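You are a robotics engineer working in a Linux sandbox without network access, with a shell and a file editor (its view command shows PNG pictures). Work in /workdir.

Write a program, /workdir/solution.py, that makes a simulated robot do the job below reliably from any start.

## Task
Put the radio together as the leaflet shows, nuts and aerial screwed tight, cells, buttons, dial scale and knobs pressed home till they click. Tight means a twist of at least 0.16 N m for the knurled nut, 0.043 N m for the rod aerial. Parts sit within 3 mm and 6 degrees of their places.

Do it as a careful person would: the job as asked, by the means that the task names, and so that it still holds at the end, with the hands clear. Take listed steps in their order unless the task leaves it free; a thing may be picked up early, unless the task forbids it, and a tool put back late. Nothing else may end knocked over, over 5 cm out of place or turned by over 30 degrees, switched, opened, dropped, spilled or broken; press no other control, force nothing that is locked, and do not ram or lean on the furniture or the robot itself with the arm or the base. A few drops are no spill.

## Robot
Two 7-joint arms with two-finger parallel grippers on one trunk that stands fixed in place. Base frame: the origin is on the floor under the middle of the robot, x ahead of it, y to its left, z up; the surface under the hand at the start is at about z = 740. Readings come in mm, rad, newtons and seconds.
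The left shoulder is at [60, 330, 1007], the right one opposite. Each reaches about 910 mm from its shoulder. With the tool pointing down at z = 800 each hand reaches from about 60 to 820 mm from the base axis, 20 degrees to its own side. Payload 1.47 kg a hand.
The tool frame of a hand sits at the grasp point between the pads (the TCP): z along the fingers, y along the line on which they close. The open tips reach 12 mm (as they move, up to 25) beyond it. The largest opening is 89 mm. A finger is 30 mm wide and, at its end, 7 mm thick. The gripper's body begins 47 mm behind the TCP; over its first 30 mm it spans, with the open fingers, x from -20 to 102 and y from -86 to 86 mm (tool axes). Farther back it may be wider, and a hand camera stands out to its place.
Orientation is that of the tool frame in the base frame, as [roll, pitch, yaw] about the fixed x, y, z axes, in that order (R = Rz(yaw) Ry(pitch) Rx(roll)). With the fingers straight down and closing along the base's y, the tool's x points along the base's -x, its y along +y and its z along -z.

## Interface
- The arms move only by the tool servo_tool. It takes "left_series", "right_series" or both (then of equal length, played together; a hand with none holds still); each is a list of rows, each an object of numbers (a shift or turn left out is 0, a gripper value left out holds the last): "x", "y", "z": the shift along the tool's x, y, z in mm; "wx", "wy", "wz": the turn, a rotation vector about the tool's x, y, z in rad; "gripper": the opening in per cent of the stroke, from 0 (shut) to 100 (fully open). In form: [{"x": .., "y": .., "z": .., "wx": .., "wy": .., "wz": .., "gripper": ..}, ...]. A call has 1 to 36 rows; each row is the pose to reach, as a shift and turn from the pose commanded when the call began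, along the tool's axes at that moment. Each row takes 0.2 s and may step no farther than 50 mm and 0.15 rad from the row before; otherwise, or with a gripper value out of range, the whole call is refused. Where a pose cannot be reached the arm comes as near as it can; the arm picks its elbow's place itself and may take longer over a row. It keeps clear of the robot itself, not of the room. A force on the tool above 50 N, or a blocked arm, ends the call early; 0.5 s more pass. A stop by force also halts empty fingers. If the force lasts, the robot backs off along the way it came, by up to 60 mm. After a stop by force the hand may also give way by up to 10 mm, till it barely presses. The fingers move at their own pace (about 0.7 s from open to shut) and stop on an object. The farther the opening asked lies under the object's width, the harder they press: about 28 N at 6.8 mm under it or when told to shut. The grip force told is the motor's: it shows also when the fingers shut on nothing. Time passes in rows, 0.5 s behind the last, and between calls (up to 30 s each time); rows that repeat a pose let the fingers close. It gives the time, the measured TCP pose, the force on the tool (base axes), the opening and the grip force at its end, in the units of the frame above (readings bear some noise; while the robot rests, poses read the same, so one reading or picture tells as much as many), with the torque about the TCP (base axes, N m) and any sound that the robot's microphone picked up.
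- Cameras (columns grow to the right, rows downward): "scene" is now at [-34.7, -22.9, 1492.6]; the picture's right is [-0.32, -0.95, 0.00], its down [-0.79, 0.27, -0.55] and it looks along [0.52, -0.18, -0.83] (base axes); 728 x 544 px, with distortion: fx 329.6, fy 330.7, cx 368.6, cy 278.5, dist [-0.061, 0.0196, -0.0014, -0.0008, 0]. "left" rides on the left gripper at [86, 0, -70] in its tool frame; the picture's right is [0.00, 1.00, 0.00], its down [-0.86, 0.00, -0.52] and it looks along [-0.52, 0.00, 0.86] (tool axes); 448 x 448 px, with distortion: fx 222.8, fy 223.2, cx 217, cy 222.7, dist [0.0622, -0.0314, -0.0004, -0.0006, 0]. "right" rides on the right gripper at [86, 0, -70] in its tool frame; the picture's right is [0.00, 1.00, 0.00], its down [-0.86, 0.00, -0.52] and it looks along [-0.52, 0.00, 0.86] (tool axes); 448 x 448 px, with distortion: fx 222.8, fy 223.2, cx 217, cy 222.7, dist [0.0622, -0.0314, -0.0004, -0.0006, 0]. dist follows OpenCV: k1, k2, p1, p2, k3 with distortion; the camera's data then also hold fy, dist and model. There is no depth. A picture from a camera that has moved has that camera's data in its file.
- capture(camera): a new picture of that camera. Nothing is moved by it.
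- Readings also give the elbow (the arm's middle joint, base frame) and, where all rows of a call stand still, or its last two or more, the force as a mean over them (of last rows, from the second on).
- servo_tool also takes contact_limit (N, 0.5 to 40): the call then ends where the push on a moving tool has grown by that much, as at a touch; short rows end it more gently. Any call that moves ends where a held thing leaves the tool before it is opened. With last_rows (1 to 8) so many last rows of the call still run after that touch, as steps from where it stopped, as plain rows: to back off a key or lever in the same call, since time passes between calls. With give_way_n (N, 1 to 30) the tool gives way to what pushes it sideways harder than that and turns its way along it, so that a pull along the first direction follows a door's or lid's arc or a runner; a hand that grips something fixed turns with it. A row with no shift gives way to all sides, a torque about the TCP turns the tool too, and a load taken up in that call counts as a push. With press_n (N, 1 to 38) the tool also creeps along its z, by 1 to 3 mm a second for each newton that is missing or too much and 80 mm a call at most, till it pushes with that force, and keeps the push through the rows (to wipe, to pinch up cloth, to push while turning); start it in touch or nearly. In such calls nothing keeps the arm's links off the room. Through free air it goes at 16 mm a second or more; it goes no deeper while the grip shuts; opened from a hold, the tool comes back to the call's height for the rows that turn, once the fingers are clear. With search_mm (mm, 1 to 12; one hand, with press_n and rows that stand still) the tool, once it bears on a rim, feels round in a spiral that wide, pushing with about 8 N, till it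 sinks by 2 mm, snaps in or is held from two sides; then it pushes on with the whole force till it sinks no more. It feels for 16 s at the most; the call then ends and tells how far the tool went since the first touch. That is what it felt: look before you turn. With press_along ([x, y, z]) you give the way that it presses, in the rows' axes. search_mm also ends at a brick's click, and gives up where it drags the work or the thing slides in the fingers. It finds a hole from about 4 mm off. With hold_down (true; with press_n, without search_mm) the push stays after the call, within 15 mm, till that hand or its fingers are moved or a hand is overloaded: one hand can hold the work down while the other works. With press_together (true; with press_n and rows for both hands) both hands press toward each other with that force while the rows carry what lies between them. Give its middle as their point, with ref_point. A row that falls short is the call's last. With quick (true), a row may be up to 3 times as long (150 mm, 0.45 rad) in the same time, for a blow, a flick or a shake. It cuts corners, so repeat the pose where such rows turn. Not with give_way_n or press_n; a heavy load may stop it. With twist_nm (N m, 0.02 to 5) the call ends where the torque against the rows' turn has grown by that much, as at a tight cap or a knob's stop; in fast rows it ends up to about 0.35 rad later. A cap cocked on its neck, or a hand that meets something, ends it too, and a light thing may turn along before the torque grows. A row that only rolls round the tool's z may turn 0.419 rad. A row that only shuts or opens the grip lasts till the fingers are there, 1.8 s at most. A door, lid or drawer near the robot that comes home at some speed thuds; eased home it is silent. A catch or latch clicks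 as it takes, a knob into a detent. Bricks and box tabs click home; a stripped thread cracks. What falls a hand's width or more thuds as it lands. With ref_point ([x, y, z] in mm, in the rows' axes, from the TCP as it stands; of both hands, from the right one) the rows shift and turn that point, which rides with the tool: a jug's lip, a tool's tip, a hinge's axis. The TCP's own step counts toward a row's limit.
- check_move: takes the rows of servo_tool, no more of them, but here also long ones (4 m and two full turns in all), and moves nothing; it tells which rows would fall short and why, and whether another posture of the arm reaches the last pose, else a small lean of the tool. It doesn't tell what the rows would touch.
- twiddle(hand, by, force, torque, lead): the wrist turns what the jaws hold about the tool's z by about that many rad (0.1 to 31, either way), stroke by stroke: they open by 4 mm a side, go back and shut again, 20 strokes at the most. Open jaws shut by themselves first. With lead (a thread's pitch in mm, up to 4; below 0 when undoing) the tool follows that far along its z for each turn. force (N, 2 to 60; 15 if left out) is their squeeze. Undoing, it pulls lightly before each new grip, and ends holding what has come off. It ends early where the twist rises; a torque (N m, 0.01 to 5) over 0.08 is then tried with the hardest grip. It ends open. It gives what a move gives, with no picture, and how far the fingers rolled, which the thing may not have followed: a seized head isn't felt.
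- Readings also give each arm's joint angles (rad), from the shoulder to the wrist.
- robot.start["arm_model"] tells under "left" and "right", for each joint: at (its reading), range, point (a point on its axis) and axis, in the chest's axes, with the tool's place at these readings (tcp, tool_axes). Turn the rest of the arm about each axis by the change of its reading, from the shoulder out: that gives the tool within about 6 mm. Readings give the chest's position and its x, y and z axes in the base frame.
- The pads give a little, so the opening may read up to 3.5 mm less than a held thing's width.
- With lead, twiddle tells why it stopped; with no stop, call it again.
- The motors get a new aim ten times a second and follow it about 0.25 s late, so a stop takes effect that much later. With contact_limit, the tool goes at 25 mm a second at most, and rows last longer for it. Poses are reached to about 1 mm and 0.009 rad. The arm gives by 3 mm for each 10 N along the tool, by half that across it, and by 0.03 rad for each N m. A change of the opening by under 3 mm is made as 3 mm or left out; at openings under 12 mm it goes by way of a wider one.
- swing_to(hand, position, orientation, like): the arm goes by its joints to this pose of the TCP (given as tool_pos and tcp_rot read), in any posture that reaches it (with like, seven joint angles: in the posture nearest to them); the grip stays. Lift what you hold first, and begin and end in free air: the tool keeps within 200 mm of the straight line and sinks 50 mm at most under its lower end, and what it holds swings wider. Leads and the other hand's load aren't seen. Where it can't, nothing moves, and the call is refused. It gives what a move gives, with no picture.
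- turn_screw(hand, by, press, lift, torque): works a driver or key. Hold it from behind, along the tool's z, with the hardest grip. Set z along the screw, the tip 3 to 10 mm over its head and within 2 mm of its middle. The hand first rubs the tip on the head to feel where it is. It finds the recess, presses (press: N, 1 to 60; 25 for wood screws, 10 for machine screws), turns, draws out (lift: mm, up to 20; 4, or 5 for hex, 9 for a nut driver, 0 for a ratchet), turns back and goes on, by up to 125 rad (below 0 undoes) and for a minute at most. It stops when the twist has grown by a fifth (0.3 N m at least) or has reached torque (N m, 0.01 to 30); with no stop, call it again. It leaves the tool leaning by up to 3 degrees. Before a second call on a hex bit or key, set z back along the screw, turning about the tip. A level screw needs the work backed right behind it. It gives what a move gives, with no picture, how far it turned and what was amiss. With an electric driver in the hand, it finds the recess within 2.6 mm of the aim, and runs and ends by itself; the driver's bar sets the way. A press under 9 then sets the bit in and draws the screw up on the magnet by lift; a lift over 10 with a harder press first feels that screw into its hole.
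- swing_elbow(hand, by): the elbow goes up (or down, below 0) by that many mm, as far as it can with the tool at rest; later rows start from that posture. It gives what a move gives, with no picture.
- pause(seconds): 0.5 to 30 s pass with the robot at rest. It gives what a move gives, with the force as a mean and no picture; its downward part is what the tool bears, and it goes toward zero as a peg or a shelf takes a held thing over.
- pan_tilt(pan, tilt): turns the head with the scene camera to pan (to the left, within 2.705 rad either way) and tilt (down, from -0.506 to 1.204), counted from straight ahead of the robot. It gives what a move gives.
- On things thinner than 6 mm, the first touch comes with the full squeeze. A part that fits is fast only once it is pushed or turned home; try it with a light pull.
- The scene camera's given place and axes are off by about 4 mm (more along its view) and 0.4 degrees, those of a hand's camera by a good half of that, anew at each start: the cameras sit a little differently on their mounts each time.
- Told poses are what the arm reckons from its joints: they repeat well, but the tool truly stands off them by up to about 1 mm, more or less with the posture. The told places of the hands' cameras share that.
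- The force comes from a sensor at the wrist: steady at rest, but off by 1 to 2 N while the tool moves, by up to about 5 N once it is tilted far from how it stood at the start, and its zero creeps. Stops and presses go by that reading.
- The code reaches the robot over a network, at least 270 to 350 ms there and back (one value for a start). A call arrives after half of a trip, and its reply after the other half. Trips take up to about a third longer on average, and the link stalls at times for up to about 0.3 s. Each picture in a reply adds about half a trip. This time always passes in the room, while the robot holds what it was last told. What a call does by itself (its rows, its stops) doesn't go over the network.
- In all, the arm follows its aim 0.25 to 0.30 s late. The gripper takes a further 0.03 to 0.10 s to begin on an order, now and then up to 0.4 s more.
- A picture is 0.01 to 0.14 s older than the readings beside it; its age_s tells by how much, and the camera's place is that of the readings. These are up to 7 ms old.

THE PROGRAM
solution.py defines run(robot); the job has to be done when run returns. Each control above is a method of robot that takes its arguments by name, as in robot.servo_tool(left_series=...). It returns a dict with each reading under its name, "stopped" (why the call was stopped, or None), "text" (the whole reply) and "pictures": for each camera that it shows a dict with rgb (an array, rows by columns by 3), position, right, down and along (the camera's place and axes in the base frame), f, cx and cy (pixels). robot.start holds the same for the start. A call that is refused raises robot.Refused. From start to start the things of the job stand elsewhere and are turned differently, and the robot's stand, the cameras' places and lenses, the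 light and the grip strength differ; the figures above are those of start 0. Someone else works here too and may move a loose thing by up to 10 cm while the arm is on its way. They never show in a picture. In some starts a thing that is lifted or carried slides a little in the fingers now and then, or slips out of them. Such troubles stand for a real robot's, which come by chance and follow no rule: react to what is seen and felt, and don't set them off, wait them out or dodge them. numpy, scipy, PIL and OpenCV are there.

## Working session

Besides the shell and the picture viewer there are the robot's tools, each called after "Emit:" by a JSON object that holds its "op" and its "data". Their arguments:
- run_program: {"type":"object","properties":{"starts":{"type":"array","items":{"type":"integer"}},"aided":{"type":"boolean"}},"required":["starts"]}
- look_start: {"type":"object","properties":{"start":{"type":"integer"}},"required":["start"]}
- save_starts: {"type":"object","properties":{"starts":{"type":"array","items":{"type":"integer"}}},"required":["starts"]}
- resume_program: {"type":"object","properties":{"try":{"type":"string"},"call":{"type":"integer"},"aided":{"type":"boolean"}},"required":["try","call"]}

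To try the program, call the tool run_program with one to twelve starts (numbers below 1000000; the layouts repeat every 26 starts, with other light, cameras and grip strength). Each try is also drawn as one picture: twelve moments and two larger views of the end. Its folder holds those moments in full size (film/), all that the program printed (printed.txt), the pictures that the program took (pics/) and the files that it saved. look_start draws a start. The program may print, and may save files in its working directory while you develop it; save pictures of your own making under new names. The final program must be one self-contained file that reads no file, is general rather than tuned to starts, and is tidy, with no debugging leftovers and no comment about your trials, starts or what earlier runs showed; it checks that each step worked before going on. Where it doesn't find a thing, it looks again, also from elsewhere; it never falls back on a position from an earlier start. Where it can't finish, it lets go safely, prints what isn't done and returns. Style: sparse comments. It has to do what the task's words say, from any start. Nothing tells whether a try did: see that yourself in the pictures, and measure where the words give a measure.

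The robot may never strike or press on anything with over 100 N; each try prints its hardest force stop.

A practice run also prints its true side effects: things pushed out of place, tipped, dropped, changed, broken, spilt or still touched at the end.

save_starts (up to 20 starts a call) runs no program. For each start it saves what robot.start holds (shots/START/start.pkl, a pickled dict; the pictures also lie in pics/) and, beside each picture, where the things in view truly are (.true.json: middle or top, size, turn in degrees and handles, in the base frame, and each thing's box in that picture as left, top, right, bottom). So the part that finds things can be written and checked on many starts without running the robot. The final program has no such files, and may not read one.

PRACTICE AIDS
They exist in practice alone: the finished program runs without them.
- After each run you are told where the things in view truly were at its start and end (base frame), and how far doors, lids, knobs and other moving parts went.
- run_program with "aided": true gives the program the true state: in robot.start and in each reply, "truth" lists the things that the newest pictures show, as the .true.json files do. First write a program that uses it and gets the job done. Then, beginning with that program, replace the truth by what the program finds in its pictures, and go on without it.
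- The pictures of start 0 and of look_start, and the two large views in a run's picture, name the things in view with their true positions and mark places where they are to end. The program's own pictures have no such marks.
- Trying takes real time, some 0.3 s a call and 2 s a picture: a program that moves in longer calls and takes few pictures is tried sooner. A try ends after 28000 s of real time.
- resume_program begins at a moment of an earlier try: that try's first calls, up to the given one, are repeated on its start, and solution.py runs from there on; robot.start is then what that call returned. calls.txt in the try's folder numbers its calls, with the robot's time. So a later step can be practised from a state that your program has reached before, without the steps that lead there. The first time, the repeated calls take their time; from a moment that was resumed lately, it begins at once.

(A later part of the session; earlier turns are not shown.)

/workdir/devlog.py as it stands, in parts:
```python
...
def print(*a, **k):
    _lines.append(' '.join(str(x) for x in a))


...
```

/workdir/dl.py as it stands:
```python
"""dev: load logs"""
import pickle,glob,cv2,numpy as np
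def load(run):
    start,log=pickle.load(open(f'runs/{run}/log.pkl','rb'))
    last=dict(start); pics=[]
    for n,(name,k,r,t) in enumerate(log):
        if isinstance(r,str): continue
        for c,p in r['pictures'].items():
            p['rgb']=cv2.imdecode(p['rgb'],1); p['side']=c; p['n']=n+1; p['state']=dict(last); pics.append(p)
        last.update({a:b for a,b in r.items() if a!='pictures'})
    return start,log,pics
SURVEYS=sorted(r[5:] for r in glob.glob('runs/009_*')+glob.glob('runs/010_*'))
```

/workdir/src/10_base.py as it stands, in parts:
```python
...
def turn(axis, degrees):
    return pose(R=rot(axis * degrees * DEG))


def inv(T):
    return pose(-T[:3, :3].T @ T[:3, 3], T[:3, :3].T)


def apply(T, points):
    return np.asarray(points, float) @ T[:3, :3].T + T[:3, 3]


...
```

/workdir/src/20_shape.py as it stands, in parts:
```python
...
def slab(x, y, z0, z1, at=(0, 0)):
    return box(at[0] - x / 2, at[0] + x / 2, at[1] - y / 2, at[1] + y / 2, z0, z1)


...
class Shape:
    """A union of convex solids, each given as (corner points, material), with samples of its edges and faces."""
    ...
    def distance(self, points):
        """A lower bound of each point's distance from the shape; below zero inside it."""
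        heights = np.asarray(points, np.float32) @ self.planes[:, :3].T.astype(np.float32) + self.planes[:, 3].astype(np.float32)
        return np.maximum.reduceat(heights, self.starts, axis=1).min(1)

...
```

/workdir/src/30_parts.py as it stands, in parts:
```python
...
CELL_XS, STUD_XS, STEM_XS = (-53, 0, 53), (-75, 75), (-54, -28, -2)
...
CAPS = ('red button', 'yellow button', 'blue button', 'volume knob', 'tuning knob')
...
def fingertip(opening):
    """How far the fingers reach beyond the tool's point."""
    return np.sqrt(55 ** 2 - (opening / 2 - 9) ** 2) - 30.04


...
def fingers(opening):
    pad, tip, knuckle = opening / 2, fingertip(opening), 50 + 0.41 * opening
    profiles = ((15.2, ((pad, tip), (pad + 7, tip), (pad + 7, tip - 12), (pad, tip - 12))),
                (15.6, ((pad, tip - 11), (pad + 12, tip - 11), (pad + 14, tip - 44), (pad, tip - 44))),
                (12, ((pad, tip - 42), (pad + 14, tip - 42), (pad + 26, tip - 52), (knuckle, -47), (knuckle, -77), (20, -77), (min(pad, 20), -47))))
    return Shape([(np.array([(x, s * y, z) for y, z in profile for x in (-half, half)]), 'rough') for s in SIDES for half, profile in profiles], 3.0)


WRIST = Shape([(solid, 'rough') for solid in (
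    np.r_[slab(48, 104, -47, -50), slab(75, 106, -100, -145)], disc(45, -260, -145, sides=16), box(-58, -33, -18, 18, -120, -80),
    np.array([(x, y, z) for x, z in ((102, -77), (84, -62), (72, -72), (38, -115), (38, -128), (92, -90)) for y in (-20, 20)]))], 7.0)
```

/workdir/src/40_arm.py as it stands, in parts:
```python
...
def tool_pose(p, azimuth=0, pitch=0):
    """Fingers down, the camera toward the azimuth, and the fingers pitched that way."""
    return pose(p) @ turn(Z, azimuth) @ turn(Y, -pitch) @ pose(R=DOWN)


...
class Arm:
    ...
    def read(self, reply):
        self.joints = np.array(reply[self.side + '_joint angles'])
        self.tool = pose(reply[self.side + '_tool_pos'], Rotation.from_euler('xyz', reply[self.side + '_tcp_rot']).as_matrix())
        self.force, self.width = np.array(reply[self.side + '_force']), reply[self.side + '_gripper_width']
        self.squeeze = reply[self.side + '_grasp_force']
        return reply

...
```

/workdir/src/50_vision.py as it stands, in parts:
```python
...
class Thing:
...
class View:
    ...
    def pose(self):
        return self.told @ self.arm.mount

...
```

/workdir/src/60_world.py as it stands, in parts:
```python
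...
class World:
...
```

```bash
cd /workdir && cat > t9.py <<'E'
from dz import *
def hold(tip,w,a=0,p=0): return tool_pose(tip,a,p)@pose((0,0,-fingertip(w)))
w=World(); w.things=[]; B=pose((500,0,740))
def add(k,T): t=Thing(k,B@T); w.things.append(t); return t
def room(T,o):
    pts=np.concatenate([Shape(fingers(o).solids,1.5).face if o not in C else C[o],fingers(o).corners,WRIST.face,WRIST.corners]); C[o]=pts[:len(pts)-len(fingers(o).corners)-len(WRIST.face)-len(WRIST.corners)]
    P=apply(B@T,pts); r=[(t.shape.distance(apply(inv(t.pose),P[np.linalg.norm(P-t.middle,axis=1)<t.shape.radius+20][:20000] if (np.linalg.norm(P-t.middle,axis=1)<t.shape.radius+20).any() else P[:1])).min(),t.kind) for t in w.things]
    back=min((min(fingers(o).distance(q).min(),WRIST.distance(q).min()),t.kind) for t in w.things for q in [apply(inv(B@T)@t.pose,t.shape.corners)])
    m=min(min(r),back); return f'{m[0]:.1f}{m[1][:3]}'
C={}
add('chassis',np.eye(4))
for dx in(0,-2,-4): print('transf',dx,[(a,p,room(pose((-42,1,11))@hold((dx,0,14),13,a,p),17)) for a in(0,180) for p in(-8,0,8)])
add('transformer',pose((-42,1,11)))
S=pose((-38,-35.5,40))@turn(X,-90)
for z in (44,46): print('speaker',z,[(a,room(hold((-38,-34,z),58,a),62)) for a in(-90,90)])
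add('speaker',S)
print('amp',[(a,room(pose((38,-3,11))@hold((0,0,54),1.6,a),7)) for a in(0,180)]); add('amplifier',pose((38,-3,11)))
print('tuner',[(a,room(pose((40,-28,11))@hold((0,0,44),1.6,a),7)) for a in(0,180)]); add('tuner',pose((40,-28,11)))
for x in CELL_XS:
    for roll in (0,-10,-18,-25,-32):
        print('cell',x,roll,[(h,[room(pose((x,25,23.6+h))@turn(X,roll)@hold((0,0,-3),25.2,a),29) for a in(0,180)]) for h in(4,6,8,10,13)])
    print('press',[(dx,a,room(hold((x+dx,25,36.3),0,a),0)) for a in(0,90,180,270) for dx in(0,-8,8)])
for x in CELL_XS: add('cell',pose((x,25,23.6)))
print('rod',[(a,room(pose((0,25,56.6))@hold((0,0,-4),12.8,a),17)) for a in(0,180)])
E
python3 t9.py
```

```text
transf 0 [(0, -8, '-5.0cha'), (0, 0, '-1.2cha'), (0, 8, '-10.4cha'), (180, -8, '-10.4cha'), (180, 0, '-1.2cha'), (180, 8, '-5.0cha')]
transf -2 [(0, -8, '-3.5cha'), (0, 0, '0.4cha'), (0, 8, '-12.3cha'), (180, -8, '-12.3cha'), (180, 0, '0.4cha'), (180, 8, '-3.5cha')]
transf -4 [(0, -8, '-2.7cha'), (0, 0, '-1.5cha'), (0, 8, '-14.1cha'), (180, -8, '-14.1cha'), (180, 0, '-1.5cha'), (180, 8, '-2.7cha')]
speaker 44 [(-90, '2.8cha'), (90, '2.8cha')]
speaker 46 [(-90, '4.8cha'), (90, '4.8cha')]
amp [(0, '9.5cha'), (180, '9.5cha')]
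tuner [(0, '4.7amp'), (180, '4.7amp')]
cell -53 0 [(4, ['-8.4cha', '-8.4cha']), (6, ['-7.9cha', '-7.9cha']), (8, ['-7.4cha', '-7.4cha']), (10, ['-6.9cha', '-6.9cha']), (13, ['-6.1cha', '-6.1cha'])]
cell -53 -10 [(4, ['-7.0cha', '-7.0cha']), (6, ['-6.6cha', '-6.6cha']), (8, ['-5.7cha', '-5.7cha']), (10, ['-5.0cha', '-5.0cha']), (13, ['-2.4cha', '-2.4cha'])]
cell -53 -18 [(4, ['-4.0cha', '-4.0cha']), (6, ['-3.2cha', '-3.2cha']), (8, ['-1.4cha', '-1.4cha']), (10, ['0.5cha', '0.5cha']), (13, ['3.3cha', '3.3cha'])]
cell -53 -25 [(4, ['-0.9cha', '-0.9cha']), (6, ['-1.1cha', '-1.1cha']), (8, ['-1.1cha', '-1.1cha']), (10, ['-0.1cha', '-0.1cha']), (13, ['2.0cha', '2.0cha'])]
cell -53 -32 [(4, ['-0.9cha', '-0.9cha']), (6, ['-1.1cha', '-1.1cha']), (8, ['-1.1cha', '-1.1cha']), (10, ['-1.1cha', '-1.1cha']), (13, ['0.3cha', '0.3cha'])]
press [(0, 0, '-5.1cha'), (-8, 0, '-5.5cha'), (8, 0, '1.8cha'), (0, 90, '-2.8cha'), (-8, 90, '-2.8cha'), (8, 90, '-2.8cha'), (0, 180, '-5.1cha'), (-8, 180, '-5.5cha'), (8, 180, '1.8cha'), (0, 270, '-2.8cha'), (-8, 270, '-2.8cha'), (8, 270, '-2.8cha')]
cell 0 0 [(4, ['-1.7cha', '-1.7cha']), (6, ['0.3cha', '0.3cha']), (8, ['0.4amp', '0.4amp']), (10, ['0.4amp', '0.4amp']), (13, ['0.4amp', '0.4amp'])]
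cell 0 -10 [(4, ['-1.1cha', '-1.1cha']), (6, ['0.5cha', '0.5cha']), (8, ['2.2cha', '2.2cha']), (10, ['2.2cha', '2.2cha']), (13, ['2.1cha', '2.1cha'])]
cell 0 -18 [(4, ['-1.1cha', '-1.1cha']), (6, ['-1.1cha', '-1.1cha']), (8, ['0.2cha', '0.2cha']), (10, ['1.7cha', '1.8cha']), (13, ['3.0cha', '2.9cha'])]
cell 0 -25 [(4, ['-0.9cha', '-0.9cha']), (6, ['-1.1cha', '-1.1cha']), (8, ['-1.1cha', '-1.1cha']), (10, ['-0.1cha', '-0.1cha']), (13, ['2.0cha', '2.0cha'])]
cell 0 -32 [(4, ['-0.9cha', '-0.9cha']), (6, ['-1.1cha', '-1.1cha']), (8, ['-1.1cha', '-1.1cha']), (10, ['-1.1cha', '-1.1cha']), (13, ['0.3cha', '0.3cha'])]
press [(0, 0, '4.8amp'), (-8, 0, '1.8cha'), (8, 0, '1.8cha'), (0, 90, '8.7cha'), (-8, 90, '4.2cha'), (8, 90, '4.2cha'), (0, 180, '5.2amp'), (-8, 180, '1.8cha'), (8, 180, '1.8cha'), (0, 270, '8.7cha'), (-8, 270, '4.2cha'), (8, 270, '4.2cha')]
cell 53 0 [(4, ['-8.4cha', '-8.4cha']), (6, ['-7.9cha', '-7.9cha']), (8, ['-7.4cha', '-7.4cha']), (10, ['-6.9cha', '-6.9cha']), (13, ['-6.1cha', '-6.1cha'])]
cell 53 -10 [(4, ['-7.0cha', '-7.0cha']), (6, ['-6.6cha', '-6.6cha']), (8, ['-5.7cha', '-5.7cha']), (10, ['-5.0cha', '-5.0cha']), (13, ['-2.4cha', '-2.4cha'])]
cell 53 -18 [(4, ['-4.0cha', '-4.0cha']), (6, ['-3.2cha', '-3.2cha']), (8, ['-1.4cha', '-1.4cha']), (10, ['0.5cha', '0.5cha']), (13, ['3.0cha', '3.0cha'])]
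cell 53 -25 [(4, ['-0.9cha', '-0.9cha']), (6, ['-1.1cha', '-1.1cha']), (8, ['-1.1cha', '-1.1cha']), (10, ['-0.1cha', '-0.1cha']), (13, ['2.0cha', '2.0cha'])]
cell 53 -32 [(4, ['-0.9cha', '-0.9cha']), (6, ['-1.1cha', '-1.1cha']), (8, ['-1.1cha', '-1.1cha']), (10, ['-1.1cha', '-1.1cha']), (13, ['0.3cha', '0.3cha'])]
press [(0, 0, '-5.1cha'), (-8, 0, '1.8cha'), (8, 0, '-5.5cha'), (0, 90, '-2.8cha'), (-8, 90, '-2.8cha'), (8, 90, '-2.8cha'), (0, 180, '-5.1cha'), (-8, 180, '1.8cha'), (8, 180, '-5.5cha'), (0, 270, '-2.8cha'), (-8, 270, '-2.8cha'), (8, 270, '-2.8cha')]
rod [(0, '5.3amp'), (180, '5.3amp')]
```

```bash
cd /workdir && python3 - <<'E'
def sub(f,a,b,n=1):
    s=open(f).read(); assert s.count(a)>=1,(f,a); open(f,'w').write(s.replace(a,b) if n==0 else s.replace(a,b,n))
sub('/workdir/src/30_parts.py',"np.r_[slab(48, 104, -47, -50), slab(75, 106, -100, -145)]","slab(40, 104, -77, -47), np.r_[slab(40, 104, -77, -78), slab(75, 106, -95, -145)]")
s=open('t9.py').read()
s=s[:s.index("for dx in(0,-2,-4)")]+'''
for dx in(-2,-4,-6): print('transf',dx,[room(pose((-42,1,11))@hold((dx,0,14),13,a),17) for a in(0,180)])
add('transformer',pose((-42,1,11)))
S=pose((-38,-35.5,40))@turn(X,-90)
add('speaker',S); add('amplifier',pose((38,-3,11))); add('tuner',pose((40,-28,11)))
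for x in CELL_XS:
    for roll in (0,-10,-14,-18):
        print('cell',x,roll,[(h,[room(pose((x,25,23.6+h))@turn(X,roll)@hold((-x*.1,0,-3),25.2,a),29) for a in(0,180)]) for h in(6,7,8,9,10)])
    print('press',[(a,room(hold((x*.9,25,36.3),0,a),0)) for a in(0,90,180,270)])
for x in CELL_XS: add('cell',pose((x,25,23.6)))
add('rod',pose((0,25,56.6)))
print('cab',[room(pose((0,0,6))@hold((0,y,72),3.7,0),10) for y in(-44.15,44.15)],[room(pose((0,0,6))@hold((x,0,72),3.7,90),10) for x in(-87.15,87.15)])
add('cabinet',pose((0,0,6)))
print('panel',room(pose((0,0,88.8))@hold((0,-28,10.7),23.3,0),29)); add('panel',pose((0,0,88.8)))
print('handle',room(pose((0,0,98))@hold((0,0,28),15.6,0),22)); add('handle',pose((0,0,98)))
for x in STUD_XS: print('nut',[room(pose((x,0,101.7))@hold((0,0,5.5),22,a),30) for a in range(0,180,20)])
for x in STUD_XS: add('nut',pose((x,0,101.7)))
for x,k in zip(STEM_XS,CAPS): print(k,[room(pose((x,29,98.5))@hold((0,dy,4),16,90),20) for dy in (0,3)],'press',room(pose((x,32,98.5))@hold((0,0,12.8),0,90),0)); add(k,pose((x,29,98.5)))
print('dial',room(pose((0,-28,108.8))@hold((0,0,1),68,90),72))
for x,k,d in((-60,'volume knob',21.6),(60,'tuning knob',28)): print(k,[room(pose((x,-28,99))@hold((0,dy,5),d,90),round(d+4)) for dy in(0,-3,-5)],[room(pose((x,-28,99))@hold((0,0,15.5),0,a),0) for a in (0,90)]); add(k,pose((x,-28,99)))
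print('aerial',[room(pose((44,29,99))@hold((0,0,50),9,a),17) for a in range(0,180,30)])
'''
open('t9.py','w').write(s)
E
python3 t9.py
```

```text
transf -2 ['0.8cha', '0.8cha']
transf -4 ['1.4cha', '1.4cha']
transf -6 ['1.4cha', '1.4cha']
cell -53 0 [(6, ['-4.0tra', '-4.0tra']), (7, ['-4.0tra', '-4.0tra']), (8, ['-4.0tra', '-4.0tra']), (9, ['-3.2tra', '-3.2tra']), (10, ['-2.2tra', '-2.2tra'])]
cell -53 -10 [(6, ['-3.2tra', '-3.2tra']), (7, ['-2.2tra', '-2.2tra']), (8, ['-1.2tra', '-1.2tra']), (9, ['-0.2tra', '-0.2tra']), (10, ['0.7tra', '0.7tra'])]
cell -53 -14 [(6, ['-1.9tra', '-1.9tra']), (7, ['-0.9tra', '-0.9tra']), (8, ['0.0tra', '0.0tra']), (9, ['0.9tra', '0.9tra']), (10, ['1.6tra', '1.7tra'])]
cell -53 -18 [(6, ['-1.7cha', '-1.7cha']), (7, ['-0.8cha', '-0.8cha']), (8, ['0.2cha', '0.2cha']), (9, ['1.0cha', '0.9cha']), (10, ['1.7cha', '1.7cha'])]
press [(0, '4.5cha'), (90, '2.2cha'), (180, '4.5cha'), (270, '2.2cha')]
cell 0 0 [(6, ['0.3cha', '0.3cha']), (7, ['0.4amp', '0.4amp']), (8, ['0.4amp', '0.4amp']), (9, ['0.4amp', '0.4amp']), (10, ['0.4amp', '0.4amp'])]
cell 0 -10 [(6, ['0.5cha', '0.5cha']), (7, ['1.4cha', '1.4cha']), (8, ['2.2cha', '2.2cha']), (9, ['2.2cha', '2.2cha']), (10, ['2.2cha', '2.2cha'])]
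cell 0 -14 [(6, ['-0.6cha', '-0.6cha']), (7, ['0.4cha', '0.4cha']), (8, ['1.2cha', '1.1cha']), (9, ['1.9cha', '1.9cha']), (10, ['2.3cha', '2.3cha'])]
cell 0 -18 [(6, ['-1.1cha', '-1.1cha']), (7, ['-0.8cha', '-0.8cha']), (8, ['0.2cha', '0.2cha']), (9, ['1.0cha', '0.9cha']), (10, ['1.7cha', '1.8cha'])]
press [(0, '4.8amp'), (90, '8.7cha'), (180, '5.2amp'), (270, '8.7cha')]
cell 53 0 [(6, ['-0.8amp', '-0.8amp']), (7, ['-0.8amp', '-0.8amp']), (8, ['-0.8amp', '-0.8amp']), (9, ['-0.8amp', '-0.8amp']), (10, ['-0.8amp', '-0.8amp'])]
cell 53 -10 [(6, ['-0.3amp', '-0.4amp']), (7, ['0.1amp', '0.1amp']), (8, ['0.6amp', '0.5amp']), (9, ['1.0amp', '1.0amp']), (10, ['1.6amp', '1.5amp'])]
cell 53 -14 [(6, ['-0.6cha', '-0.6cha']), (7, ['0.4cha', '0.4cha']), (8, ['1.2cha', '1.2cha']), (9, ['2.0cha', '1.9cha']), (10, ['2.3cha', '2.3cha'])]
cell 53 -18 [(6, ['-1.7cha', '-1.7cha']), (7, ['-0.8cha', '-0.8cha']), (8, ['0.2cha', '0.2cha']), (9, ['0.9cha', '1.0cha']), (10, ['1.7cha', '1.7cha'])]
press [(0, '4.4amp'), (90, '2.2cha'), (180, '4.5cha'), (270, '2.2cha')]
cab ['6.7tun', '14.2cha'] ['-6.7cha', '-6.7cha']
panel 5.7cab
handle 17.2pan
nut ['3.1pan', '5.8han', '2.2han', '1.5han', '3.6han', '3.6han', '1.5han', '2.2han', '5.5pan']
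nut ['3.1pan', '5.5pan', '2.2han', '1.5han', '3.6han', '3.6han', '1.5han', '2.2han', '5.8han']
red button ['2.5nut', '4.3pan'] press 6.0pan
yellow button ['1.0red', '1.0red'] press 6.0pan
blue button ['1.0yel', '1.0yel'] press 6.0pan
dial 2.1pan
volume knob ['1.5nut', '3.3pan', '3.3pan'] ['5.7pan', '3.1nut']
tuning knob ['0.3pan', '0.3pan', '0.3pan'] ['5.7pan', '3.1nut']
aerial ['13.8han', '13.8han', '13.8han', '13.8han', '13.8han', '13.8han']
```

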